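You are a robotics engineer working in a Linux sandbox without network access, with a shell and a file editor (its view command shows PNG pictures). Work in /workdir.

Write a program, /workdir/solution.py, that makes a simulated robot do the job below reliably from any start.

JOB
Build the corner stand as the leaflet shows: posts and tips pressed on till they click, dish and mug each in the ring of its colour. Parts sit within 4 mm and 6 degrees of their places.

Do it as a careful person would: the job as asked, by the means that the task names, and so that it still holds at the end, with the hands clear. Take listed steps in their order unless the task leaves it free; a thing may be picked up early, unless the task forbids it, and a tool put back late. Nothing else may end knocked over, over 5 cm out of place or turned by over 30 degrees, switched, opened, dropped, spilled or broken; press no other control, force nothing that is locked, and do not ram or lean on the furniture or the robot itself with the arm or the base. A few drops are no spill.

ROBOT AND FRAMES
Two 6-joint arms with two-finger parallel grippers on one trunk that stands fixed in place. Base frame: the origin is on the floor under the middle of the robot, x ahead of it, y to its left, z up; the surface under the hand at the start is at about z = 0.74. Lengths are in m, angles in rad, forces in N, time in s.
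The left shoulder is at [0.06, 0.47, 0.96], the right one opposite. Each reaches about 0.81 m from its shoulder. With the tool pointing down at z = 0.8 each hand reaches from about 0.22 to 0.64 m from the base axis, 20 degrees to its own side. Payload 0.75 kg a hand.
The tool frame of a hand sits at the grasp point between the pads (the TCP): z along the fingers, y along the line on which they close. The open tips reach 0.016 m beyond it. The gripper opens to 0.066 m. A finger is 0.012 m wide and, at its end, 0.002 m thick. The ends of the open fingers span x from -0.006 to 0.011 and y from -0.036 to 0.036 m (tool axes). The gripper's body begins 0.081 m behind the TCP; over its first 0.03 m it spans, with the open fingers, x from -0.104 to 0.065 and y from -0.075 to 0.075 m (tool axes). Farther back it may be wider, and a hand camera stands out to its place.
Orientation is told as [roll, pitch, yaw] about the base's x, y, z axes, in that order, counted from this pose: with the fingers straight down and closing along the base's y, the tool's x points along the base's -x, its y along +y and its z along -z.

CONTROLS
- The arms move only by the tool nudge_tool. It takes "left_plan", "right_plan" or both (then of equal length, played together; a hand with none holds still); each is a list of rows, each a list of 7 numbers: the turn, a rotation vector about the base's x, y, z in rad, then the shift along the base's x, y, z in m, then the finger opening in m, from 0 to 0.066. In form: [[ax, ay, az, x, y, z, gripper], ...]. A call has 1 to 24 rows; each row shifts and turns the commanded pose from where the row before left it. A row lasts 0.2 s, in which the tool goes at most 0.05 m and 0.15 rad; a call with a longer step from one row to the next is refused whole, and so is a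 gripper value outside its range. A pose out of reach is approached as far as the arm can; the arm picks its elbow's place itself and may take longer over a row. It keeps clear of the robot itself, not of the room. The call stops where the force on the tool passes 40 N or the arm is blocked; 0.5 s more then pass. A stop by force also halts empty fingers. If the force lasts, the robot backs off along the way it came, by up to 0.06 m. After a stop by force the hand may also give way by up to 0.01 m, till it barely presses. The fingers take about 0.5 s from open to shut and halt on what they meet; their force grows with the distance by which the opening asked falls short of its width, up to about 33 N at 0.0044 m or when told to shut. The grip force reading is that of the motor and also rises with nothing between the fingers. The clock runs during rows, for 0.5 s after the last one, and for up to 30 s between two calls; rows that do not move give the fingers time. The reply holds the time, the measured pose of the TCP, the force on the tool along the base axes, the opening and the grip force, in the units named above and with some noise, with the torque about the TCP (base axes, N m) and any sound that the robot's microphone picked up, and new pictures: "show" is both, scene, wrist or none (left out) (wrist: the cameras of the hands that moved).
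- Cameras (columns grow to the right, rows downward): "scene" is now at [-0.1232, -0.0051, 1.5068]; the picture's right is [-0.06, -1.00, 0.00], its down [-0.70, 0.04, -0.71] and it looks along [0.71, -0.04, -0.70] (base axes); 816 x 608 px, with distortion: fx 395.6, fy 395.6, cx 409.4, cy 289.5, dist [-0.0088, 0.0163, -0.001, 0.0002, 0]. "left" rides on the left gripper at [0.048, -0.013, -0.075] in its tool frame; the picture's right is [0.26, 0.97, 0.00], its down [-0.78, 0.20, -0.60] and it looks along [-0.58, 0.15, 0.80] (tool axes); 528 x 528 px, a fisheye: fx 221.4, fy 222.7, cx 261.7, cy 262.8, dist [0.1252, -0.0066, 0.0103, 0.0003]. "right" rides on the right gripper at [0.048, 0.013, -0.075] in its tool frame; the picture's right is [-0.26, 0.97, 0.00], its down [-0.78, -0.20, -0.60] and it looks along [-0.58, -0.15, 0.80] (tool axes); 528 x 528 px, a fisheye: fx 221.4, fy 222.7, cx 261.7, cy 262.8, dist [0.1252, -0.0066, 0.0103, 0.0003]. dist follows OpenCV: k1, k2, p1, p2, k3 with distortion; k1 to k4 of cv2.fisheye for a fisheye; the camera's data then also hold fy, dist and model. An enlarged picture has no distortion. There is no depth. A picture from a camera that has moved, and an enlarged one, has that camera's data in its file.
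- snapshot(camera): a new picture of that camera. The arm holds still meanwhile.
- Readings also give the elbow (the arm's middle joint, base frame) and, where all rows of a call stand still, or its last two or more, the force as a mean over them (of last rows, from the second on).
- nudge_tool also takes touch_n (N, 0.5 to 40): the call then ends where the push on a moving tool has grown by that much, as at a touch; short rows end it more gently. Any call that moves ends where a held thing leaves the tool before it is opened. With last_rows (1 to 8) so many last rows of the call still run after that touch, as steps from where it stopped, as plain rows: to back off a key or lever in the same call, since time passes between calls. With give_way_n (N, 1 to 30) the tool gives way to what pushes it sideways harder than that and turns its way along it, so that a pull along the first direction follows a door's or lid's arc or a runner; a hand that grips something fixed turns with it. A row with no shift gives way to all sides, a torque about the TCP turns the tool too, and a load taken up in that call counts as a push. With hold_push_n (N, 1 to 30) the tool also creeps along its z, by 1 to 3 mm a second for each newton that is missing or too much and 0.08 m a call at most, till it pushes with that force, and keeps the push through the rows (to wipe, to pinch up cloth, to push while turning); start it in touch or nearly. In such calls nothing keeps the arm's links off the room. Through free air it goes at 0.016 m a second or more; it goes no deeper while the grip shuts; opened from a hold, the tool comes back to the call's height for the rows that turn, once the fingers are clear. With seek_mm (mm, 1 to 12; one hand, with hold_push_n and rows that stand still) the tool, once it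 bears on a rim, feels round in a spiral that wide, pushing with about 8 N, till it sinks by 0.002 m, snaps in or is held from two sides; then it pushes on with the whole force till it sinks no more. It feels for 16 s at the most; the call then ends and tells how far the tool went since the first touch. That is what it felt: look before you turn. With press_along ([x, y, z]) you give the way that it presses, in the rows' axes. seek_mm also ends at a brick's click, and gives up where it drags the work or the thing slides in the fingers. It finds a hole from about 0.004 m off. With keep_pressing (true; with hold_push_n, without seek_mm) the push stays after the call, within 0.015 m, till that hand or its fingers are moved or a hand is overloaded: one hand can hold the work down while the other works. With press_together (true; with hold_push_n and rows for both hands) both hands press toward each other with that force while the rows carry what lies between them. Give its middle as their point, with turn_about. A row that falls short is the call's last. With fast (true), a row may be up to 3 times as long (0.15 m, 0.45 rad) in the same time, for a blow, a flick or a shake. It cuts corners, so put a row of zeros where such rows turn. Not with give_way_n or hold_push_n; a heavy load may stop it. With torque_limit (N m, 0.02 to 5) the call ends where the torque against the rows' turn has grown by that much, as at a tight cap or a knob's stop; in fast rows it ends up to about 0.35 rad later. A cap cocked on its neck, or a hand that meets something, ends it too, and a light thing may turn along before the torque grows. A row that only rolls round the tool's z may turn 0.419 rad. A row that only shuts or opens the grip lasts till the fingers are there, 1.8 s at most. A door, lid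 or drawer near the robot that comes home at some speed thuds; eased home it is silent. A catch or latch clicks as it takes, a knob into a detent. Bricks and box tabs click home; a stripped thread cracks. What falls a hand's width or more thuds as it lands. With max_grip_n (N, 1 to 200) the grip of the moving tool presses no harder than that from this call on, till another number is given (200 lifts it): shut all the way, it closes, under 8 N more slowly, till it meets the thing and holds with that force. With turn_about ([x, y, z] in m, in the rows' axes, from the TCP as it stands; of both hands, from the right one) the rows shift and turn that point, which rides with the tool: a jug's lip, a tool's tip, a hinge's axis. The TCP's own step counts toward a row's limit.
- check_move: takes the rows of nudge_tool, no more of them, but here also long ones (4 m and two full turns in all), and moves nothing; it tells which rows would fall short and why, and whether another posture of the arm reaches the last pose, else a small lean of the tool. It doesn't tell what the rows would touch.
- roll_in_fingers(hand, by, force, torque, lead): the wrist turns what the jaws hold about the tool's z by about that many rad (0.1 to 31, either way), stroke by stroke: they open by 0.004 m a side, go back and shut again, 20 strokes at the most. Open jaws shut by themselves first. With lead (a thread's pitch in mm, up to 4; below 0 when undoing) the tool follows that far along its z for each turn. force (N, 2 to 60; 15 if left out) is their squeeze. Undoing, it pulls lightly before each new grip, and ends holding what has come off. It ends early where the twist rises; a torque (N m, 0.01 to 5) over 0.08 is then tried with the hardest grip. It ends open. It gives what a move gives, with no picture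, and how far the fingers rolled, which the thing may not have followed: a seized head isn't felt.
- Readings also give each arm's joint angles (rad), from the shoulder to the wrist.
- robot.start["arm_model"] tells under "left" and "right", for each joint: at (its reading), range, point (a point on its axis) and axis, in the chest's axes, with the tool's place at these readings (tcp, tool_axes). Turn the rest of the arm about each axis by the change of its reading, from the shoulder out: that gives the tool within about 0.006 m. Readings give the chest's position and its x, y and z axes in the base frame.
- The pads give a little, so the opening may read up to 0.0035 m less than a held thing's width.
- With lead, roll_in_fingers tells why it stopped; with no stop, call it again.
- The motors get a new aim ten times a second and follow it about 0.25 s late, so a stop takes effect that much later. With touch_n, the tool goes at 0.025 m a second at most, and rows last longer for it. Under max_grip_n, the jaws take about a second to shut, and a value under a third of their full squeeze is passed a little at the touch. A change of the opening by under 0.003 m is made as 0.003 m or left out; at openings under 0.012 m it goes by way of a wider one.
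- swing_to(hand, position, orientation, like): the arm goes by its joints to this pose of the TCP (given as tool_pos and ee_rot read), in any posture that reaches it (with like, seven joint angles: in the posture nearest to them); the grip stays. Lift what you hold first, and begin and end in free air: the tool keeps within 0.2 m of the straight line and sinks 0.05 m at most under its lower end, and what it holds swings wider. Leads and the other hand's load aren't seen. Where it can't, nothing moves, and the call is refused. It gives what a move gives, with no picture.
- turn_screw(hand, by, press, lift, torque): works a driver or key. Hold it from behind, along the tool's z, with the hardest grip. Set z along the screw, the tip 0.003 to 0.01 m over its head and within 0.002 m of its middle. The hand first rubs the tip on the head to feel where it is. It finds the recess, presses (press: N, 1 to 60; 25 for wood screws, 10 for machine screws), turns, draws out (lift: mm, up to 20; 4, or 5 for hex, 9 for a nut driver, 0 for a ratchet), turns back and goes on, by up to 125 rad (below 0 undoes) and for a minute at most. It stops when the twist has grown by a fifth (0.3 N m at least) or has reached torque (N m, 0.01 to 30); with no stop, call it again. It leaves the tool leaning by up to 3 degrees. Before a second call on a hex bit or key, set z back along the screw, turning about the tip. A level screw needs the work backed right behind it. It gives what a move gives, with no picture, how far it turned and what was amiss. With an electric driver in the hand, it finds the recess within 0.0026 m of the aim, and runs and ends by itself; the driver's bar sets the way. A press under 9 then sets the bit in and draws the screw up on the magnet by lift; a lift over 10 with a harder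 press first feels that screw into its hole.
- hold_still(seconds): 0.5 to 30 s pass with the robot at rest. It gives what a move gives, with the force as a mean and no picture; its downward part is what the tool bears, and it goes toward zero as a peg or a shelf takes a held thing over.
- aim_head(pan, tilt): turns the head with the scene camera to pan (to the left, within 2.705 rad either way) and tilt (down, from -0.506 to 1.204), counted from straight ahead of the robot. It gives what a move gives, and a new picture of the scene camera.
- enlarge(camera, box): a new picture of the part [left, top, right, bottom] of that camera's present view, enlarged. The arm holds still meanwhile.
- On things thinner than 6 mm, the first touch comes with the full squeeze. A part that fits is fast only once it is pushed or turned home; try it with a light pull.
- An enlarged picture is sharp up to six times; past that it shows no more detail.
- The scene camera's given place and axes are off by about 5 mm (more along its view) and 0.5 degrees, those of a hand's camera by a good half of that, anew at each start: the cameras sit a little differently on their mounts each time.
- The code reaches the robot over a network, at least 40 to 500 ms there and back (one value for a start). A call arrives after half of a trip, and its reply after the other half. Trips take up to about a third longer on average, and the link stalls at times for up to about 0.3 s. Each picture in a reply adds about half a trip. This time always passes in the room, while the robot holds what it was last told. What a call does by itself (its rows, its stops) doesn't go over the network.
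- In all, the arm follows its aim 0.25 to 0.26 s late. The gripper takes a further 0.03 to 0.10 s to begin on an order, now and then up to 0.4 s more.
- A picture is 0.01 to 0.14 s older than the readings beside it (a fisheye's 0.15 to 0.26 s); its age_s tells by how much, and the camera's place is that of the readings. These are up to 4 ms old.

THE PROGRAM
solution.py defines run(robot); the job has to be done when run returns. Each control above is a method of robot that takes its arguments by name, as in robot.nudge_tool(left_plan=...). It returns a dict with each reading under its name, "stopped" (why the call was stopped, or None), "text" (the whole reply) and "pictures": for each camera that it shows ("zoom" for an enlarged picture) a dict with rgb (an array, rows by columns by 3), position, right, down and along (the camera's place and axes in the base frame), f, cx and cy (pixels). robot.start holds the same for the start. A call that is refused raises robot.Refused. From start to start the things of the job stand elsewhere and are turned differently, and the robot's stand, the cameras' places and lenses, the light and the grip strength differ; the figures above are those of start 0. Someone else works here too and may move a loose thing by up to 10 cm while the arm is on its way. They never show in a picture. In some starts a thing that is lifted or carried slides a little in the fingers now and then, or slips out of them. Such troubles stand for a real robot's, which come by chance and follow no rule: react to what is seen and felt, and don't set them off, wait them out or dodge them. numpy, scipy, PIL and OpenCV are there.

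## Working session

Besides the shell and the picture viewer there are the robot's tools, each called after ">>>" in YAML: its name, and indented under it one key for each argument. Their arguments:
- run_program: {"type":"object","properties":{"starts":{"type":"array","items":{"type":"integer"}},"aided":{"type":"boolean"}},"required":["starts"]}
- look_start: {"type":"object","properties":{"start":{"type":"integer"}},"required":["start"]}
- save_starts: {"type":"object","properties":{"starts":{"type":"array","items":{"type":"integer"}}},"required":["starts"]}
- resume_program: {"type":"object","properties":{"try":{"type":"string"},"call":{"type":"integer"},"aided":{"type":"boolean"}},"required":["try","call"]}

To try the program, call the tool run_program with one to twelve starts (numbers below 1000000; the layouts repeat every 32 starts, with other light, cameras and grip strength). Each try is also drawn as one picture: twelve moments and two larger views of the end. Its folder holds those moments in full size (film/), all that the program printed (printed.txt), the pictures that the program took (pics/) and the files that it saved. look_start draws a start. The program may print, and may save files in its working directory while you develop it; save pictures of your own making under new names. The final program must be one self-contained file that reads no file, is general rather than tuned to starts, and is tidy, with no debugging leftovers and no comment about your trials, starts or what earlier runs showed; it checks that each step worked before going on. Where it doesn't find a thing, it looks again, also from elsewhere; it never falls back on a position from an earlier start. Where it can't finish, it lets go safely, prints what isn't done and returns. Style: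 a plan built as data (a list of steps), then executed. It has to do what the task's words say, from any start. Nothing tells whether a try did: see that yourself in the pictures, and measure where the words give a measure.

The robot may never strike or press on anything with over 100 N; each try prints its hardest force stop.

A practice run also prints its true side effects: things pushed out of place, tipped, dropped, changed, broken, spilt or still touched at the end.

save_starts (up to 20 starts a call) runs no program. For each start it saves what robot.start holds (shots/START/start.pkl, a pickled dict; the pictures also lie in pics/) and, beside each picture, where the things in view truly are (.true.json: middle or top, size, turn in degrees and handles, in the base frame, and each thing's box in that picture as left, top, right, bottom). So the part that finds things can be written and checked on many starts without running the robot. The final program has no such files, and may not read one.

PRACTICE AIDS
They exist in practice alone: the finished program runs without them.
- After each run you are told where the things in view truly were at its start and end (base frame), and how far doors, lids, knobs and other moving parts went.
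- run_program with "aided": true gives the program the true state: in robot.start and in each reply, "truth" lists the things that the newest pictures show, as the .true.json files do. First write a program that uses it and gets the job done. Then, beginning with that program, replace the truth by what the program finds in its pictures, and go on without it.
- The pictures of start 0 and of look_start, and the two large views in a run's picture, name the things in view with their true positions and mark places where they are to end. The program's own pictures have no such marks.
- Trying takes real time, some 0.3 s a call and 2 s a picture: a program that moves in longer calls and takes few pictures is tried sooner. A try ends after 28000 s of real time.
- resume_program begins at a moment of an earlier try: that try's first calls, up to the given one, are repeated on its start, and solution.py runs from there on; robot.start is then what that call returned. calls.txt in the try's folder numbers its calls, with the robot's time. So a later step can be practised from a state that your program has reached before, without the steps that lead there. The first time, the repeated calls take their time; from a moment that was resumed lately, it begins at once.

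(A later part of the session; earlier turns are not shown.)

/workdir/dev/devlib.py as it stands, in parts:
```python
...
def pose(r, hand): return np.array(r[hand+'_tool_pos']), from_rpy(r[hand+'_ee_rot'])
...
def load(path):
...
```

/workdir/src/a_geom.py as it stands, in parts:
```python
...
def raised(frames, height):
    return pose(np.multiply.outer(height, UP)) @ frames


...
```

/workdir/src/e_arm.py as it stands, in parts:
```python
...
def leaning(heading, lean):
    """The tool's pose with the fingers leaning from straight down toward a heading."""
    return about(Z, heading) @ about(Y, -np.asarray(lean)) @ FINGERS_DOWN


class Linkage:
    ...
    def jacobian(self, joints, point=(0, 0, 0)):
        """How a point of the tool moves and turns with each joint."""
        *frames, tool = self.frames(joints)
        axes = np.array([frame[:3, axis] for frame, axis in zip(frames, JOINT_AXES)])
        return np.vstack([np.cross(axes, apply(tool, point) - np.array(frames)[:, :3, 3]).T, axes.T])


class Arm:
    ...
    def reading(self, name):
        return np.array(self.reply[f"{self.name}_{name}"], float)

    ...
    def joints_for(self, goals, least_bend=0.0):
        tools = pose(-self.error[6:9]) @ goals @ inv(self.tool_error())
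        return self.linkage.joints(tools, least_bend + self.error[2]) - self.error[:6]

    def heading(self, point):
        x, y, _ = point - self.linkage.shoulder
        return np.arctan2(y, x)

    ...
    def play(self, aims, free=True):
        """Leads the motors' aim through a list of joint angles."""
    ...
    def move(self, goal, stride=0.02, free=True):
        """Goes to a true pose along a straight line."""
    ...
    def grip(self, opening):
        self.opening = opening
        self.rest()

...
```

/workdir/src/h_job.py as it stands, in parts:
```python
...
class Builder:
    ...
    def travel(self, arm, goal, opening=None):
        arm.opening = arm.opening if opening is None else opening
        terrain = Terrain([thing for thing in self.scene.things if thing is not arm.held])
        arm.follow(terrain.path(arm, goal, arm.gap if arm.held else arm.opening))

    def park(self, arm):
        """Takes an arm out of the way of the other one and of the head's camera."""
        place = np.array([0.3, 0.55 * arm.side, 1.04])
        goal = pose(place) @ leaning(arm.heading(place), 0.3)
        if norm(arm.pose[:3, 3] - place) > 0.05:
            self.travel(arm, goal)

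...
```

```bash
cd /workdir && cat src/h_job.py dev/runner.py dev/patch.py dev/cfg.json solution.py dev/core.py dev/show.py
```

```text
# ----------------------------------------------------------------------------
# The job
# ----------------------------------------------------------------------------

class Step(NamedTuple):
    part: str       # what is put on
    support: str    # the part that carries it
    seat: tuple     # its place in the support's frame
    depth: float    # how far it goes down over a peg or into a ring
    clicks: bool    # whether it is pressed on till it clicks

    def __str__(self):
        return f"{self.part} on the {self.support}"


def leaflet_plan():
    """The leaflet's steps in order."""
    return [*[Step("post", "base", (*peg, SLAB_TOP), 0.012, True) for peg in PEGS],
            Step("soap shelf", "base", (0, 0, SLAB_TOP + POST_RISE), 0.009, False),
            Step("dish", "soap shelf", (*RING, SHELF_FLOOR), 0.006, False),
            *[Step("post", "soap shelf", (*peg, STUD_FOOT), 0.012, True) for peg in PEGS],
            Step("mug shelf", "soap shelf", (0, 0, STUD_FOOT + POST_RISE), 0.009, False),
            *[Step("tip", "mug shelf", (*peg, STUD_FOOT), 0.009, True) for peg in PEGS],
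            Step("mug", "mug shelf", (*RING, SHELF_FLOOR), 0.006, False)]


PRESS_FORCES = (3, 6, 9, 12, 15, 18, 21, 24, 27, 30, 33, 36)
ATTEMPTS = 3


def feet_of(part):
    """The points by which a part meets its seat."""
    return np.zeros((1, 3)) if part.kind in ROUND else level(PEGS, 0.0)


def misfit(part, seat):
    """How far a part's feet are beside and above their places in a seat, at most, and how far it leans."""
    offsets = apply(part.pose, feet_of(part)) - apply(seat, feet_of(part))
    return norm(offsets[:, :2], axis=1).max(), offsets[:, Z].max(), np.arccos(min(part.pose[:3, Z] @ seat[:3, Z], 1))


class Builder:
    def __init__(self, robot):
        self.robot = robot
        self.arms = [Arm(robot, name) for name in ("left", "right")]
        self.scene = Scene(robot, self.arms)
        self.placed = {}

    def travel(self, arm, goal, opening=None):
        arm.opening = arm.opening if opening is None else opening
        terrain = Terrain([thing for thing in self.scene.things if thing is not arm.held])
        arm.follow(terrain.path(arm, goal, arm.gap if arm.held else arm.opening))

    def park(self, arm):
        """Takes an arm out of the way of the other one and of the head's camera."""
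        place = np.array([0.3, 0.55 * arm.side, 1.04])
        goal = pose(place) @ leaning(arm.heading(place), 0.3)
        if norm(arm.pose[:3, 3] - place) > 0.05:
            self.travel(arm, goal)

    def take_turn(self, arm):
        self.park(self.arms[arm is self.arms[0]])

    def view_from(self, arm, spot):
        """Holds an arm's camera over a spot on the table, and looks."""
        self.take_turn(arm)
        heading = arm.heading(np.r_[spot, 0])
        self.travel(arm, pose((*spot, TABLE_TOP + 0.19)) @ leaning(heading, 0.15))
        return self.scene.look(arm)

    def prepare(self):
        for arm in self.arms:
            self.park(arm)
        self.scene.aim_head()
        for arm in self.arms:
            self.scene.calibrate_camera(arm)
        self.scene.survey()
        for arm in self.arms:
            for spot in ((0.4, 0.27), (0.38, 0.06)):
                self.view_from(arm, np.array(spot) * (1, arm.side))

    def seat_of(self, step):
        supports = self.scene.of_kind(step.support)
        if not supports:
            raise Trouble(f"the {step.support} is not to be seen")
        return supports[0], supports[0].pose @ pose(step.seat)

    def route(self, step):
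        """The best route to a step's seat; parts that hem in the dish go first."""
        _, seat = self.seat_of(step)
        loose = [part for part in self.scene.of_kind(step.part) if not part.holder]
        loose = [part for part in loose if norm(part.place - seat[:3, 3]) < 0.02] or loose
        if not loose:
            raise Trouble(f"no loose {step.part} is to be seen")
        dishes = [dish for dish in self.scene.of_kind("dish") if not dish.holder]
        for leniency in (0.0, 0.8):
            planners = [Planner(self.scene, part, seat, leniency) for part in loose]
            routes = [planner.pick(by_relays=False) for planner in planners]
            if min(route.cost for route in routes) > RELAY_COST + 3:
                routes = [planner.pick(by_relays=True) for planner in planners]
            best = min(routes, key=lambda route: route.cost + sum(25 * norm(route.part.place - dish.place) for dish in dishes))
            if np.isfinite(best.cost):
                return best
        raise Trouble(f"no arm can take a {step.part} to its seat")

    def fetch(self, step):
        route = self.route(step)
        LOG("route", step, route)
        self.take_turn(route.arm)
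        self.pick(route)
        return route.arm

    def pick(self, route):
        arm, part = route.arm, route.part
        grasp = inv(part.pose) @ route.tool

        def over(height):
            return raised(part.pose @ grasp, height)

        close = part.middle[Z] + 0.014
        self.travel(arm, over(close + 0.05), opening_for(route.width))
        self.scene.look(arm, part)
        arm.move(over(close))
        self.scene.look(arm, part, closely=part.kind == "tip")
        arm.move(over(close / 2), stride=0.01)
        arm.settle(over(close / 2), np.zeros(3), across=0.0015, tries=2)
        arm.move(over(0), stride=0.01)
        arm.settle(over(0), np.zeros(3), across=0.001, tries=3)
        LOG("grasp", arm, part, grasp)
        arm.grip(0.0)
        if not -0.004 < arm.gap - route.width < 0.003 or arm.gap < 0.001:
            raise Trouble(f"the fingers did not close on the {part.kind}")
        part.pose = pose(-(inv(arm.pose) @ over(0))[Y, 3] * arm.pose[:3, Y]) @ part.pose
        part.holder, arm.held = arm.hand, part
        arm.move(raised(arm.pose, 0.025), stride=0.007)

    def deliver(self, arm, step):
        """Takes the held part to its seat, or to the next stop on the way there."""
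        part, (support, seat) = arm.held, self.seat_of(step)
        frame, seated = Planner(self.scene, part, seat).place(arm)
        LOG("deliver", arm, frame, seated)
        if seated:
            self.seat(arm, step, support, inv(support.pose) @ frame)
        else:
            self.put_down(arm, frame)

    def put_down(self, arm, frame):
        part = arm.held

        def over(height):
            return raised(frame, height) @ inv(part.pose) @ arm.pose

        self.travel(arm, over(0.04))
        self.scene.look(arm, part)
        arm.move(over(0.012))
        self.scene.look(arm, part, closely=True)
        arm.settle(over(0.008), apply(inv(arm.pose), part.centre), across=0.003, angle=0.015)
        arm.move(over(-0.002), stride=0.005, free=False)
        self.let_go(arm)
        part.pose = pose((part.place - frame[:3, 3]) * (1, 1, 0)) @ frame
        arm.move(raised(arm.pose, part.middle[Z] + 0.02), stride=0.01)

    def let_go(self, arm):
        part, arm.held = arm.held, None
        part.holder = None
        arm.grip(opening_for(arm.gap))

    def seat(self, arm, step, support, offset):
        part = arm.held

        def over(height):
            return raised(support.pose @ offset, height) @ inv(part.pose) @ arm.pose

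        def foot():
            return apply(inv(arm.pose) @ part.pose, feet_of(part).mean(0))

        angle = 0.025 if part.kind in ROUND else 0.009
        self.travel(arm, over(step.depth + 0.035))
        self.scene.look(arm, part)
        for attempt in range(4):
            for height in (0.014, 0.007):
                arm.move(over(step.depth + height), stride=0.01)
                self.scene.look(arm, part, support, closely=part.kind in ("post", "tip"))
            arm.settle(over(step.depth + 0.004), foot(), angle=angle, tries=5)
            LOG("hover", arm, part, support.pose @ offset)
            arm.move(pose(-(apply(arm.pose, foot()) - apply(support.pose @ offset, feet_of(part).mean(0)))) @ arm.pose,
                     stride=0.005, free=False)
            arm.press(arm.pose, foot(), 1.5)
            LOG("down", arm, part, support.pose @ offset)
            self.scene.look(arm, part, support)
            beside, above, _ = misfit(part, support.pose @ offset)
            LOG("down", arm, part, support.pose @ offset)
            if beside < 0.004 and above < step.depth / 2:
                break
        else:
            raise Trouble(f"the {step.part} does not go down onto its seat")
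        if step.clicks:
            self.press_home(arm, foot())
        arm.press(arm.pose, foot(), 0)
        self.let_go(arm)
        part.pose = support.pose @ offset
        if step.clicks and not arm.clicked:
            raise Trouble(f"the {step.part} did not click")
        arm.move(raised(arm.pose, part.middle[Z] + 0.015), stride=0.01)
        self.scene.look(arm, part, support)
        beside, above, lean = misfit(part, support.pose @ offset)
        LOG("down", arm, part, support.pose @ offset)
        if not step.clicks and (beside > 0.004 or above > 0.003 or lean > 0.06):
            raise Trouble(f"the {step.part} does not sit in its place")
        if step.clicks:
            part.pose = support.pose @ offset
        part.holder, self.placed[step] = support, part

    def press_home(self, arm, point):
        """Presses harder and harder till the part clicks."""
        start = arm.pose
        for force in PRESS_FORCES:
            if arm.clicked or arm.pose[2, 3] < start[2, 3] - 0.008:
                return
            arm.press(raised(start, arm.pose[2, 3] - start[2, 3]), point, force)
            LOG("press", arm, force, start)

    def is_done(self, step):
        part = self.placed.get(step)
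        return part in self.scene.things and part.holder is not None

    def carry_out(self, step):
        arm = next((arm for arm in self.arms if arm.held), None) or self.fetch(step)
        arm.clicked = False
        self.deliver(arm, step)

    def recover(self):
        """Gets the hands clear after a trouble, and looks afresh at where everything is."""
        for arm in self.arms:
            if arm.held and arm.gap < 0.001:
                self.scene.forget(arm.held)
                arm.held = None
            if not arm.held and arm.opening == 0:
                arm.grip(min(arm.gap + 0.015, OPEN))
            self.park(arm)
        self.scene.survey()

    def build(self, plan):
        self.prepare()
        troubles = 0
        while troubles < ATTEMPTS and (to_do := [step for step in plan if not self.is_done(step)]):
            LOG("state", self)
            try:
                self.carry_out(to_do[0])
            except Trouble as trouble:
                print(f"{to_do[0]}: {trouble}")
                troubles += 1
                self.recover()
        for arm in self.arms:
            self.park(arm)


def run(robot):
    Builder(robot).build(leaflet_plan())
import sys,time,io,traceback; sys.path.insert(0,'/workdir/dev')
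import core
from core import *
class P(pickle.Pickler):
    def persistent_id(s,o): return 'robot' if isinstance(o,Rec) else None
def run(robot):
    cv2.setNumThreads(1)
    cfg=json.load(open('/workdir/dev/cfg.json')); rec=Rec(robot); out=open('dev.log','w'); t0=time.time(); S=dict(n=0,truth=[],base=0)
    def say(*a): print('%3d %4.0f'%(rec.n+S['base'],time.time()-t0),*a,file=out,flush=True)
    put=rec._put
    def _put(name,kw,r):
        if r.get('truth') and r.get('pictures'): S['truth']=r['truth']
        if r.get('heard'): say('   heard',r['heard'])
        if r.get('stopped'): say('   STOPPED',r['stopped'])
        put(name,kw,r); rec._last=r
    rec._put=_put
    NAMES={'marble stand base':'base','bamboo post':'post','post tip':'tip','round soap dish':'dish','tooth mug':'mug'}
    def err(t):
        if t is None: return None
        c=[(np.array(u['centre']),u) for u in S['truth'] if NAMES.get(u['name'],u['name'])==t.kind]
        if not c: return None
        mid=apply(t.pose,{'base':(.07,.07,.016),'soap shelf':(.07,.07,.0145),'mug shelf':(.07,.07,.013),'dish':(0,0,.0115),'mug':(0,0,.037)}.get(t.kind,t.middle))
        p,u=min(c,key=lambda a:norm(a[0]-mid)); return mid-p,u
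    def LOG(tag,*a):
        if tag=='camera': say(tag,a[0],mm(a[1]),'q%.2f'%a[2][0])
        elif tag=='found':
            if a[1]>0.25 and not a[3]: e=err(a[2]); say(tag,a[0],'%.2f'%a[1],a[2].centre.round(3),'axis',a[2].pose[:3,2].round(1),mm(e[0]) if e else '')
        elif tag=='recheck':
            if a[1]<0.45: say(tag,a[0].kind,'q%.2f share%.2f'%a[1:])
        elif tag=='look':
            sc,arm,part,views,subjects,starts,q=a; S['n']+=1; E=all_edges(views,sc.bodies,subjects)
            for e in E: e.search(3)
            ims=[draw(v,E) for v in views]; ims=[cv2.resize(im,(int(im.shape[1]*528/im.shape[0]),528)) for im in ims]
            cv2.imwrite('dbg%03d_%s.jpg'%(S['n'],part.kind.replace(' ','') if part else 'x'),np.hstack(ims)[...,::-1],[1,92])
            e=err(part); eb=err((sc.of_kind('base') or [None])[0])
            rel=''
            if part and part.in_hand: rel=' inhand '+str(mm(twist_between(inv(starts[arm.hand])@starts[part],inv(arm.pose)@part.pose)))
            elif part: rel=' part '+str(mm(twist_between(starts[part],part.pose)[:3]))
            say('  look#%d'%S['n'],'q',np.round(q,2),'hand',mm(twist_between(starts[arm.hand],arm.pose)),rel,*(['err',mm(e[0]-eb[0]),'tilt',e[1]['tilt']] if e and eb else []))
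        elif tag=='route':
            r=a[1]; g=inv(r.part.pose)@r.tool; say('ROUTE',a[0],r.arm.name,'cost %.1f lean %.2f w%.0f'%(r.cost,np.arccos(-g[2,2]),r.width*1e3),r.part.place.round(3),r.arm.joints_for(r.tool).round(2))
        elif tag=='grasp': arm,part,g=a; say('  grasp miss',mm(twist_between(part.pose@g,arm.pose)))
        elif tag=='deliver': arm,f,seated=a; say(' deliver','seat' if seated else 'stop',f[:3,3].round(3),'gap %.1f'%(arm.gap*1e3),arm.joints_for(f@inv(arm.held.pose)@arm.pose).round(2))
        elif tag in('hover','down'): arm,part,seat=a; say('  '+tag,mm(twist_between(seat,part.pose)),'F',arm.reading('ft_force'))
        elif tag=='press': arm,f,st=a; say('  press',f,mm(twist_between(st,arm.pose)),'F',arm.reading('ft_force'))
        elif tag=='state':
            b=a[0]
            with open('state%03d.pk'%(rec.n+S['base']),'wb') as f: P(f).dump((b,rec.start))
            if cfg.get('steps') and len(b.placed)>=cfg['steps']: raise SystemExit
        else: say(tag,*a)
    core.LOG=LOG; core.print=lambda *a:(say('PRINT',*a),print(*a))
    if cfg.get('patch'): exec(open('/workdir/dev/patch.py').read(),core.__dict__)
    try:
        if robot.start.get('time')==0: core.run(rec)
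        else:
            u=pickle.Unpickler(open(glob.glob('/workdir/runs/%s*/state%03d.pk'%tuple(cfg['resume']))[0],'rb')); u.persistent_load=lambda p:rec
            b,rec.start=u.load(); S['base']=cfg['resume'][1]; core.Builder.prepare=lambda s:None; b.build(leaflet_plan())
    except SystemExit: pass
    except Exception:
        say(traceback.format_exc()); print('CRASH',traceback.format_exc()[-300:])
    say('end')
def prepare(self):
    arm=self.arms[1]; rng=np.random.default_rng(0); D=[]
    self.park(arm); arm.grip(0)
    for lean,off in((0.6,0.0),(0.7,0.9),(0.6,-0.8)):
        p=np.array([0.5,-0.52,0.775]); g=pose(p)@leaning(arm.heading(p)+off,lean)
        self.travel(arm,g); arm.move(raised(g,-0.02),free=False); a0=arm.aim; q0=arm.joints
        for k in range(22):
            F=np.array([0,0,1])*rng.uniform(8,26); F[:2]=F[2]*rng.uniform(-.3,.3,2)
            J=arm.linkage.jacobian(arm.joints,(0.005,0,0.0155))
            aim=arm.joints+arm.sag-J[:3].T@F/np.array([60,250,230,40,90,20])+np.sign(-J[:3].T@F)*SLACK
            arm.play(np.linspace(arm.aim,aim,3)[1:],free=False)
            J=arm.linkage.jacobian(arm.joints); D.append((arm.aim-arm.joints-arm.sag,-J.T@np.r_[arm.reading('ft_force'),arm.reading('torque')],arm.joints))
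        arm.play([arm.joints+arm.sag],free=False); arm.move(raised(g,0.03))
    pickle.dump(D,open('/workdir/dev/stiff.pk','wb'))
    raise SystemExit
Builder.prepare=prepare
{"patch":1}
import sys
sys.path.insert(0, '/workdir/dev')
import runner


def run(robot):
    runner.run(robot)
import glob,pickle,json,os,sys
sys.path.insert(0,'/workdir/dev')
for _f in sorted('src/'+f for f in os.listdir('/workdir/src') if f.endswith('.py')):
    exec(compile(open('/workdir/'+_f).read(),_f,'exec'))
from devlib import load, Rec
def LOG(*a): pass
def support(e,tol=1.5): return int((e.found&(abs(e.errors())<tol)).sum())
Edges.support=support
from mont import mont
np.set_printoptions(precision=4, suppress=True, linewidth=170)
def flat_pose(x,y,z,yaw=0.): return pose((x,y,z))@about(Z,yaw)
def mm(t): return (np.array(t)*[1e3,1e3,1e3,57.3,57.3,57.3][:len(t)]).round(1)
def truth_things(ts):
    out=[Thing('table',flat_pose(0,0,0.74))]
    for t in ts:
        n=t['name']; c=np.array(t['centre']); z=c[2]-t['size'][2]/2; yaw=np.radians(t['yaw']-90)
        k={'marble stand base':'base','bamboo post':'post','post tip':'tip','round soap dish':'dish','tooth mug':'mug','black shelf tray':'tray','black post tray':'tray'}.get(n,n)
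        if 'leaflet' in n: out.append(Thing('leaflet',flat_pose(c[0],c[1],0.74,np.radians(t['yaw']+90))@pose((-0.0965,0,0)))); continue
        if k not in SHAPES: continue
        if t['tilt']==0: z=t['foot_top_z'][0]
        P=flat_pose(c[0],c[1],z,yaw)
        if k in('base','soap shelf','mug shelf'): P=P@pose((-0.07,-0.07,0))
        if t['tilt']>80 and k=='tip': P=flat_pose(c[0],c[1],0.74,np.pi/2)@lying('tip',1)[0]
        out.append(Thing(k,P))
    return out
def draw(view,edges,scale=1):
    im=view.rgb.astype(np.uint8); im=cv2.resize(im,None,fx=scale,fy=scale,interpolation=cv2.INTER_CUBIC) if scale!=1 else im
    for e in edges:
        if e.view is not view or not len(e.local): continue
        px=view.project(apply(e.thing.pose,e.local)); ok=e.found&(abs(e.errors())<1.5)
        for p,o in zip(px,ok):
            q=((p+0.5)*scale-0.5)*16
            cv2.circle(im,(int(q[0]),int(q[1])),18,(0,255,255) if o else (255,0,0),-1,cv2.LINE_AA,4)
    return im
def shapes_for(g):
    keep=dict(G); G.update(g); S=make_shapes(); G.update(keep); return S
def calibrate(groups, keys, rounds=6, G=None):
    """groups: list of (views, things, subjects, priors)"""
    from scipy.spatial import cKDTree
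    G=dict(G or globals()['G'])
    def setshapes(G):
        S=shapes_for(G)
        for _,things,_,_ in groups:
            for t in things:
                if t.kind in S: t.reshape(S[t.kind])
        return S
    for rd in range(rounds):
        setshapes(G); reach=[8,6,4,3,3,3,3,3,3,3][rd]
        H=np.eye(len(keys))/0.003**2; g=np.zeros(len(keys)); tot=[0,0,0]
        SS=[shapes_for({**G,k:G[k]+2e-5}) for k in keys]
        for views,things,subjects,priors in groups:
            fit(views,things,subjects,priors,(reach,reach)); free=list(priors); E=all_edges(views,things,subjects)
            for e in E: e.search(reach)
            Js=[];Jg=[];w=[];er=[]
            for e in E:
                eye=apply(inv(e.thing.pose),e.view.eye); sp=max(5/e.view.scale_at(e.thing.centre),0.0006)
                base=e.view.project(apply(e.thing.pose,e.local)); cols=[]
                for S in SS:
                    P=np.vstack([p for s in S[e.thing.kind] for p,_ in s.edges(eye,sp)])
                    d,i=cKDTree(P).query(e.local); c=((e.view.project(apply(e.thing.pose,P[i]))-base)*e.normals).sum(1)/2e-5
                    cols.append(np.where(d<1e-4,c,0))
                Jg.append(np.array(cols).T); Js.append(e.slopes(free)); r=e.errors(); er.append(r); w.append(e.found/(1+(r/(0.4*reach))**2)**2)
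                tot[0]+=len(r); tot[1]+=e.support(); tot[2]+=(np.minimum(abs(r),1.5)*e.found).sum()
            Js,Jg,w,er=np.vstack(Js),np.vstack(Jg),np.concatenate(w),np.concatenate(er)
            A=Js.T@(w[:,None]*Js)+block_diag(*[inv(priors[b]) for b in free]); B=Js.T@(w[:,None]*Jg); Ai=inv(A)
            H+=Jg.T@(w[:,None]*Jg)-B.T@Ai@B; g+=Jg.T@(w*er)-B.T@Ai@(Js.T@(w*er))
        st=np.linalg.solve(H,g)
        for k,s in zip(keys,st): G[k]+=s
        print(rd,tot[0],tot[1],'mean err %.3f'%(tot[2]/tot[0]))
    setshapes(G)
    print(' '.join('%s=%.2f(%.2f)'%(k,G[k]*1e3,s*1e3) for k,s in zip(keys,np.sqrt(np.diag(inv(H))))))
    return G
import sys,glob,cv2,numpy as np
d=sorted(glob.glob('/workdir/runs/'+sys.argv[1]+'*'))[0]; W=1584; rows=[[]]
sc=float(sys.argv[2])
for i in sys.argv[3:]:
    f=glob.glob(f'{d}/dbg{int(i):03d}_*')[0]; im=cv2.imread(f); im=cv2.resize(im,None,fx=sc,fy=sc,interpolation=cv2.INTER_AREA)
    cv2.putText(im,f.split('/')[-1][3:-4],(4,16),0,0.5,(255,0,255),1,cv2.LINE_AA)
    if sum(r.shape[1] for r in rows[-1])+im.shape[1]>W and rows[-1]: rows.append([])
    rows[-1].append(im)
rows=[np.hstack(r) for r in rows]; W=max(r.shape[1] for r in rows)
cv2.imwrite('/workdir/pics/t.png',np.vstack([np.pad(r,((0,0),(0,W-r.shape[1]),(0,0))) for r in rows]))
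```

```bash
cd /workdir && cat > dev/patch.py <<'EOF'
def prepare(self):
    arm=self.arms[1]; rng=np.random.default_rng(0); D=[]
    self.park(arm); arm.grip(0)
    for r,lean,off in((0.6,0.45,0.0),(0.56,0.5,0.9),(0.56,0.5,-0.8)):
        p=np.array([0.06+r,-0.5,0.775]); g=pose(p)@leaning(arm.heading(p)+off,lean)
        print(arm.joints_for(g))
        self.travel(arm,g); arm.move(raised(g,-0.02),free=False); a0=arm.aim; q0=arm.joints
        for k in range(22):
            F=np.array([0,0,1])*rng.uniform(8,26); F[:2]=F[2]*rng.uniform(-.3,.3,2)
            J=arm.linkage.jacobian(arm.joints,(0.005,0,0.0155))
            aim=arm.joints+arm.sag-J[:3].T@F/np.array([60,250,230,40,90,20])+np.sign(-J[:3].T@F)*SLACK
            try: arm.play(np.linspace(arm.aim,aim,3)[1:],free=False)
            except Trouble as t: print(t); continue
            J=arm.linkage.jacobian(arm.joints); D.append((arm.aim-arm.joints-arm.sag,-J.T@np.r_[arm.reading('ft_force'),arm.reading('torque')],arm.joints))
        arm.play([arm.joints+arm.sag],free=False); arm.move(raised(g,0.03))
    pickle.dump(D,open('/workdir/dev/stiff.pk','wb'))
    raise SystemExit
Builder.prepare=prepare
EOF
cat dev/devlib.py | head -80
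```

```text
import numpy as np, pickle, json, os
from scipy.spatial.transform import Rotation as Rot
np.set_printoptions(precision=4, suppress=True, linewidth=170)
R0 = np.diag([-1.0, 1.0, -1.0])
def rv(v): return Rot.from_rotvec(v).as_matrix()
def lg(R): return Rot.from_matrix(R).as_rotvec()
def rx(a): return rv([a,0,0])
def ry(a): return rv([0,a,0])
def rz(a): return rv([0,0,a])
def from_rpy(e): return Rot.from_euler('xyz', e).as_matrix() @ R0
def to_rpy(R): return Rot.from_matrix(R @ R0).as_euler('xyz')
SIDE = {'left':1, 'right':-1}
def fk(hand, q, frames=False):
    s = SIDE[hand]; p = np.array([0.06, 0.47*s, 0.96]); pts=[]; axs=[]
    pts.append(p.copy()); axs.append(np.array([0,0,-s*1.0]))
    R = rz(-s*q[0]); pts.append(p.copy()); axs.append(R[:,1])
    R = R @ ry(q[1]); p = p + R @ [0.05955,0,0.3]; pts.append(p.copy()); axs.append(R[:,1])
    R = R @ ry(q[2]-np.pi/2); p = p + R @ [0.3,0,0]; pts.append(p.copy()); axs.append(-s*R[:,0])
    R = R @ rx(-s*q[3]); pts.append(p.copy()); axs.append(R[:,1])
    R = R @ ry(q[4]); pts.append(p.copy()); axs.append(-s*R[:,0])
    R = R @ rx(-s*q[5]); p = p + R @ [0.1997,0,0]
    R = R @ np.array([[0,0,1.],[0,1,0],[-1,0,0]])
    if frames: return p, R, np.array(pts), np.array(axs)
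    return p, R
def jac(hand, q):
    p,R,pts,axs = fk(hand,q,True)
    return np.vstack([np.cross(axs, p-pts).T, axs.T])
def ik(hand, p, R, q):
    q = np.array(q, float)
    for _ in range(60):
        p0,Rr = fk(hand,q); e = np.r_[p-p0, lg(R@Rr.T)]
        if np.abs(e).max()<1e-7: break
        J = jac(hand,q); dq = np.linalg.solve(J.T@J+1e-6*np.eye(6), J.T@e)
        q += dq*min(1,0.3/np.abs(dq).max())
    return q
def joints(r, hand): return np.delete(np.array(r[hand+'_joint angles']),2)
def pose(r, hand): return np.array(r[hand+'_tool_pos']), from_rpy(r[hand+'_ee_rot'])
def lean_rot(az, tilt, roll=0.0): return rz(az) @ ry(-tilt) @ R0 @ rz(roll)
class Cam:
    def __init__(s, d):
        s.p = np.array(d['position'],float); s.R = np.array([d['right'],d['down'],d['along']],float)
        u,_,v = np.linalg.svd(s.R); s.R = u@v
        s.f = np.array([d['f'], d.get('fy', d['f'])]); s.c = np.array([d['cx'], d['cy']])
        s.k = d.get('dist'); s.model = d.get('model'); s.rgb = d.get('rgb')
    def moved(s, dp, dw):
        import copy; c = copy.copy(s); c.p = s.p+dp; c.R = s.R @ rv(dw).T; return c
    def proj(s, P):
        X = (np.asarray(P)-s.p) @ s.R.T
        if s.model=='fisheye':
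            r = np.hypot(X[...,0],X[...,1]); t = np.arctan2(r,X[...,2]); t2=t*t; k=s.k
            td = t*(1+t2*(k[0]+t2*(k[1]+t2*(k[2]+t2*k[3]))))
            xy = X[...,:2]*(td/np.maximum(r,1e-9))[...,None]
        else:
            xy = X[...,:2]/X[...,2:]
            if s.model=='radial':
                k=s.k; x,y=xy[...,0],xy[...,1]; r2=x*x+y*y; g=1+r2*(k[0]+r2*(k[1]+r2*k[4]))
                xy=np.stack([x*g+2*k[2]*x*y+k[3]*(r2+2*x*x), y*g+k[2]*(r2+2*y*y)+2*k[3]*x*y],-1)
        return xy*s.f+s.c
    def ray(s, uv):
        xy=(np.asarray(uv,float)-s.c)/s.f
        if s.model=='fisheye':
            td=np.hypot(xy[...,0],xy[...,1]); t=td.copy(); k=s.k
            for _ in range(20):
                t2=t*t; t=t-(t*(1+t2*(k[0]+t2*(k[1]+t2*(k[2]+t2*k[3]))))-td)/(1+t2*(3*k[0]+t2*(5*k[1]+t2*(7*k[2]+9*t2*k[3]))))
            X=np.concatenate([xy*(np.sin(t)/np.maximum(td,1e-9))[...,None],np.cos(t)[...,None]],-1)
        else:
            if s.model=='radial':
                k=s.k; u=xy.copy()
                for _ in range(8):
                    x,y=u[...,0],u[...,1]; r2=x*x+y*y; g=1+r2*(k[0]+r2*(k[1]+r2*k[4]))
                    u=u+xy-np.stack([x*g+2*k[2]*x*y+k[3]*(r2+2*x*x), y*g+k[2]*(r2+2*y*y)+2*k[3]*x*y],-1)
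                xy=u
            X=np.concatenate([xy,np.ones_like(xy[...,:1])],-1); X/=np.linalg.norm(X,axis=-1,keepdims=True)
        return X@s.R
    def onz(s, uv, z):
        d=s.ray(uv); return s.p+d*((z-s.p[2])/d[...,2:])
class Rec:
    """wraps the robot and logs calls + replies (pictures as png bytes)"""
    def __init__(s, robot, name='log.pkl'):
        s._r=robot; s.start=robot.start; s.Refused=robot.Refused; s._f=open(name,'wb'); s.n=0
```

>>> run_program:
  starts: [0]
  aided: true

```text
start 0: the program ran to its end; ended at 100 s after 82 calls; force stops 0; side effects: none; picture: runs/021_start0/film.png
truly, at the start (base frame, m): marble stand base middle [0.444, -0.011, 0.756], turned -78.0 degrees; soap shelf middle [0.342, 0.22, 0.759], turned -90.0 degrees; mug shelf middle [0.512, 0.22, 0.758], turned -90.0 degrees; round soap dish middle [0.545, -0.211, 0.757], turned -87.0 degrees; tooth mug middle [0.668, -0.289, 0.777], turned -143.0 degrees; bamboo post middle [0.462, -0.203, 0.792], turned -87.0 degrees; bamboo post middle [0.465, -0.258, 0.792], turned -87.0 degrees; bamboo post middle [0.467, -0.313, 0.792], turned -87.0 degrees; bamboo post middle [0.397, -0.206, 0.792], turned -87.0 degrees; bamboo post middle [0.4, -0.261, 0.792], turned -87.0 degrees; bamboo post middle [0.403, -0.316, 0.792], turned -87.0 degrees; post tip middle [0.283, -0.27, 0.756], turned -163.0 degrees; post tip middle [0.359, -0.204, 0.756], turned 147.0 degrees; post tip middle [0.364, -0.324, 0.756], turned 146.0 degrees; black shelf tray middle [0.427, 0.22, 0.745], turned -90.0 degrees; black post tray middle [0.43, -0.26, 0.747], turned -87.0 degrees
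truly, at the end (base frame, m): marble stand base middle [0.444, -0.011, 0.756], turned -78.0 degrees; soap shelf middle [0.342, 0.22, 0.759], turned -90.0 degrees; mug shelf middle [0.512, 0.22, 0.758], turned -90.0 degrees; round soap dish middle [0.545, -0.211, 0.757], turned -87.0 degrees; tooth mug middle [0.668, -0.289, 0.777], turned -143.0 degrees; bamboo post middle [0.462, -0.203, 0.792], turned -87.0 degrees; bamboo post middle [0.465, -0.258, 0.792], turned -87.0 degrees; bamboo post middle [0.467, -0.313, 0.792], turned -87.0 degrees; bamboo post middle [0.397, -0.206, 0.792], turned -87.0 degrees; bamboo post middle [0.4, -0.261, 0.792], turned -87.0 degrees; bamboo post middle [0.403, -0.316, 0.792], turned -87.0 degrees; post tip middle [0.283, -0.27, 0.756], turned -163.0 degrees; post tip middle [0.359, -0.204, 0.756], turned 147.0 degrees; post tip middle [0.364, -0.324, 0.756], turned 146.0 degrees; black post tray middle [0.43, -0.26, 0.747], turned -87.0 degrees; black shelf tray middle [0.427, 0.22, 0.745], turned -90.0 degrees
[-0.05   -0.5418  1.1159 -0.      0.5467  0.    ]
[-0.202  -0.5536  1.1585  0.6169  0.8013 -1.4486]
[ 0.0846 -0.5767  1.206  -0.619   0.7293  1.3631]
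```

```bash
cd /workdir && cat > dev/t14.py <<'EOF'
import pickle,numpy as np
np.set_printoptions(precision=3,suppress=True,linewidth=170)
D=pickle.load(open('dev/stiff.pk','rb')); lag=np.array([d[0] for d in D]); tau=np.array([d[1] for d in D]); n=len(D); print(n)
grp=np.eye(3)[np.arange(n)//22]
for j in range(6):
    A=np.c_[tau[:,j],grp]; c,*_=np.linalg.lstsq(A,lag[:,j],rcond=None); r=lag[:,j]-A@c
    A2=np.c_[lag[:,j],grp]; c2,*_=np.linalg.lstsq(A2,tau[:,j],rcond=None)
    print(j,'K %.1f / %.1f'%(1/c[0],c2[0]),'off',c[1:]*1e3,'res %.1f mrad'%(r.std()*1e3),'tau range',tau[:,j].min().round(2),tau[:,j].max().round(2), 'lag range',lag[:,j].min().round(3),lag[:,j].max().round(3))
EOF
python3 dev/t14.py
```

```text
66
0 K 77.2 / 75.3 off [ 0.351 -1.002 -1.708] res 5.4 mrad tau range -5.39 6.34 lag range -0.068 0.075
1 K 309.5 / 288.5 off [4.502 6.134 5.966] res 3.1 mrad tau range 8.49 22.26 lag range 0.029 0.077
2 K 339.9 / 276.2 off [-2.953  5.221  3.289] res 3.7 mrad tau range 3.93 16.76 lag range 0.012 0.048
3 K 71.5 / 59.5 off [-4.121 -4.154  3.78 ] res 4.3 mrad tau range -3.87 2.79 lag range -0.061 0.046
4 K 134.0 / 118.1 off [-1.949  1.398 -0.391] res 2.9 mrad tau range -1.42 6.41 lag range -0.012 0.044
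5 K 10.7 / 4.7 off [ 5.63   4.698 -4.439] res 5.0 mrad tau range -0.11 0.18 lag range -0.012 0.022
```

```bash
cd /workdir && ls runs/018_start0 | tr '\n' ' '; grep -n "look#\|ROUTE\|deliver\|PRINT" runs/018_start0/dev.log | cut -c1-200 | head -40
```

```text
calls.txt dbg001_post.jpg dbg002_post.jpg dbg003_post.jpg dbg004_post.jpg dbg005_post.jpg dbg006_post.jpg dbg007_post.jpg dbg008_post.jpg dbg009_post.jpg dbg010_post.jpg dbg011_post.jpg dbg012_post.jpg dbg013_post.jpg dbg014_post.jpg dbg015_post.jpg dbg016_post.jpg dbg017_post.jpg dbg018_post.jpg dbg019_post.jpg dbg020_post.jpg dbg021_post.jpg dbg022_post.jpg dbg023_post.jpg dev.log film film.png log.pkl pics printed.txt solution.py state231.pk state272.pk state314.pk state351.pk 1:231    1 ROUTE post on the soap shelf right cost 1.2 lean 0.80 w18 [ 0.396 -0.216  0.745] [ 0.89 -0.5   1.02 -0.51  1.71  2.51]
2:235    8   look#1 q [0.76 0.62] hand [ 1.3 -0.3 -0.  -0.1  0.1  0.1]  part [ 0.2 -0.  -0. ] err [ 0.7 -0.7  0.3] tilt 0
3:238   12   look#2 q [0.76 0.76] hand [ 0.3 -0.1 -0.3 -0.1  0.1 -0.1]  part [ 0.1 -0.4  0. ] err [ 0.8 -1.   0.3] tilt 0
5:242   18  deliver seat [0.484 0.048 0.863] gap 16.4 [ 0.86 -0.64  0.86  0.17  0.59 -0.27]
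6:246   31   look#3 q [0.88 0.76] hand [-0.6 -0.6  0.3 -0.1 -0.3  0.2]  inhand [ 1.4 -0.1  0.4  0.5  2.6  0.2] err [-2.   1.8  0.3] tilt 1
7:251   38   look#4 q [0.92 0.6 ] hand [-0.   0.2 -0.5  0.  -0.1 -0.2]  inhand [-0.3 -0.  -0.6  0.5 -1.3  0.2] err [-2.3  0.9  0.8] tilt 1
8:256   46   look#5 q [0.92 0.7 ] hand [-0.1  0.1  0.2 -0.  -0.  -0. ]  inhand [ 0.   0.  -0.3 -0.3 -0.1 -0.2] err [-1.8  0.4  0.2] tilt 0
11:264   61   look#6 q [0.92 0.41] hand [ 0.  -0.4 -0.1 -0.1 -0.1  0. ]  inhand [-0.7  0.2  0.9 -0.3 -0.4  0.4] err [-1.6  0.2  0.9] tilt 0
16:272   77   look#7 q [0.84 0.43] hand [-0.5  0.6 -0.6  0.  -0.2  0. ]  part [ 0.3 -0.  -1.7] err [-1.6  1.2  0. ] tilt 0
18:272   78 ROUTE post on the soap shelf right cost 0.8 lean 0.50 w18 [ 0.402 -0.323  0.745] [ 0.19 -0.91  1.67  0.53  1.08 -2.24]
19:275   85   look#8 q [0.81 0.56] hand [ 0.7  2.4 -0.  -0.3  0.1 -0. ]  part [-0.3 -2.1 -0. ] err [ 0.9 -0.3  0.3] tilt 0
20:278   89   look#9 q [0.82 0.66] hand [ 0.4  0.2 -0.  -0.   0.1 -0. ]  part [-0.1  0.3  0. ] err [1.3 0.4 0.3] tilt 0
22:284   96  deliver seat [ 0.506 -0.062  0.863] gap 16.4 [ 0.75 -0.75  0.95 -0.02  0.89  0.  ]
23:288  104   look#10 q [0.81 0.58] hand [ 0.1 -0.1 -0.4  0.1 -0.2  0. ]  inhand [-0.4 -0.3  1.6  0.5  1.3 -0.1] err [-0.9  1.9 -0.2] tilt 1
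24:293  111   look#11 q [0.84 0.61] hand [-0.5 -0.2 -0.   0.  -0.1 -0. ]  inhand [-0.4 -0.2 -0.2  0.2 -1.7 -0.4] err [-1.4  0.6 -0.4] tilt 1
25:298  118   look#12 q [0.84 0.62] hand [-0.2 -0.   0.1  0.   0.1  0. ]  inhand [-0.1 -0.1 -0.1 -0.4 -0.1 -0.9] err [-1.1  0.9 -0.5] tilt 2
28:308  134   look#13 q [0.83 0.31] hand [ 0.1  0.   0.1 -0.  -0.1  0. ]  inhand [-8.7 -0.9  4.9  0.1 -7.1 -1.2] err [ 1.4  2.2 -1.1] tilt 1
29:308  134 PRINT post on the soap shelf: the right camera does not show the post where expected
33:314  149  deliver seat [ 0.508 -0.062  0.864] gap 16.4 [ 0.74 -0.74  0.92  0.    0.91 -0.  ]
34:318  160   look#14 q [0.83 0.5 ] hand [ 0.7 -0.9  0.   0.  -0.2  0. ]  inhand [-3.3 -0.2  5.4  0.2 -3.5  0.5] err [ 0.1  1.  -1.6] tilt 2
35:323  167   look#15 q [0.85 0.64] hand [-0.2 -0.2 -0.1  0.  -0.1  0. ]  inhand [-0.2  0.4 -1.1 -0.5 -1.1 -0.3] err [-1.4  0.1  0.1] tilt 1
36:328  175   look#16 q [0.85 0.63] hand [-0.  -0.1  0.   0.   0.  -0. ]  inhand [-0.1 -0.2  0.   0.6 -0.2  0.9] err [-1.9  0.3  0.5] tilt 1
39:337  189   look#17 q [0.83 0.5 ] hand [-0.1 -0.1  0.2  0.  -0.  -0. ]  inhand [-0.6 -0.   0.6 -0.6 -0.2 -0.7] err [-1.2  0.6 -0.5] tilt 1
47:345  208 PRINT post on the soap shelf: the post did not click
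52:351  219 ROUTE post on the soap shelf right cost 0.2 lean 0.50 w18 [ 0.509 -0.062  0.864] [ 0.74 -0.73  0.91 -0.01  0.92 -0.  ]
53:355  227   look#18 q [0.72 0.48] hand [ 1.2 -0.7  0.7 -0.  -0.3 -0. ]  part [-0.4  1.2 -0. ] err [-1.7  0.3  0.1] tilt 0
54:358  230   look#19 q [0.72 0.46] hand [ 0.8 -0.4 -0.1  0.   0.1 -0. ]  part [ 0.1  0.  -0. ] err [-1.5  0.2  0.1] tilt 0
56:365  239  deliver seat [ 0.509 -0.062  0.864] gap 16.4 [ 0.75 -0.74  0.91 -0.01  0.92 -0.01]
57:368  244   look#20 q [0.79 0.58] hand [ 0.9 -0.6 -0.2 -0.  -0.  -0. ]  inhand [-0.6  0.4  1.8 -0.3  0.5  0.3] err [ 1.1  0.8 -1.6] tilt 1
58:373  252   look#21 q [0.85 0.63] hand [-0.3 -0.3  0.1  0.1 -0.1  0.1]  inhand [-0.2 -0.3 -1.3  0.3 -1.7 -0.7] err [-1.8  0.6 -0.1] tilt 1
59:378  260   look#22 q [0.85 0.63] hand [-0.  -0.  -0.1 -0.   0.  -0. ]  inhand [-0.1 -0.1  0.   0.  -0.3 -0.4] err [-1.4  0.3  0.1] tilt 1
62:387  277   look#23 q [0.83 0.51] hand [ 0.1 -0.2  0.1  0.1 -0.1 -0.1]  inhand [-2.2 -0.7  1.2  1.  -2.3  1. ] err [-1.3  0.8 -0.6] tilt 2
70:395  296 PRINT post on the soap shelf: the post did not click
```

```bash
cd /workdir && python3 dev/show.py 018 0.85 5 6 13 
```

```text
(no output)
```

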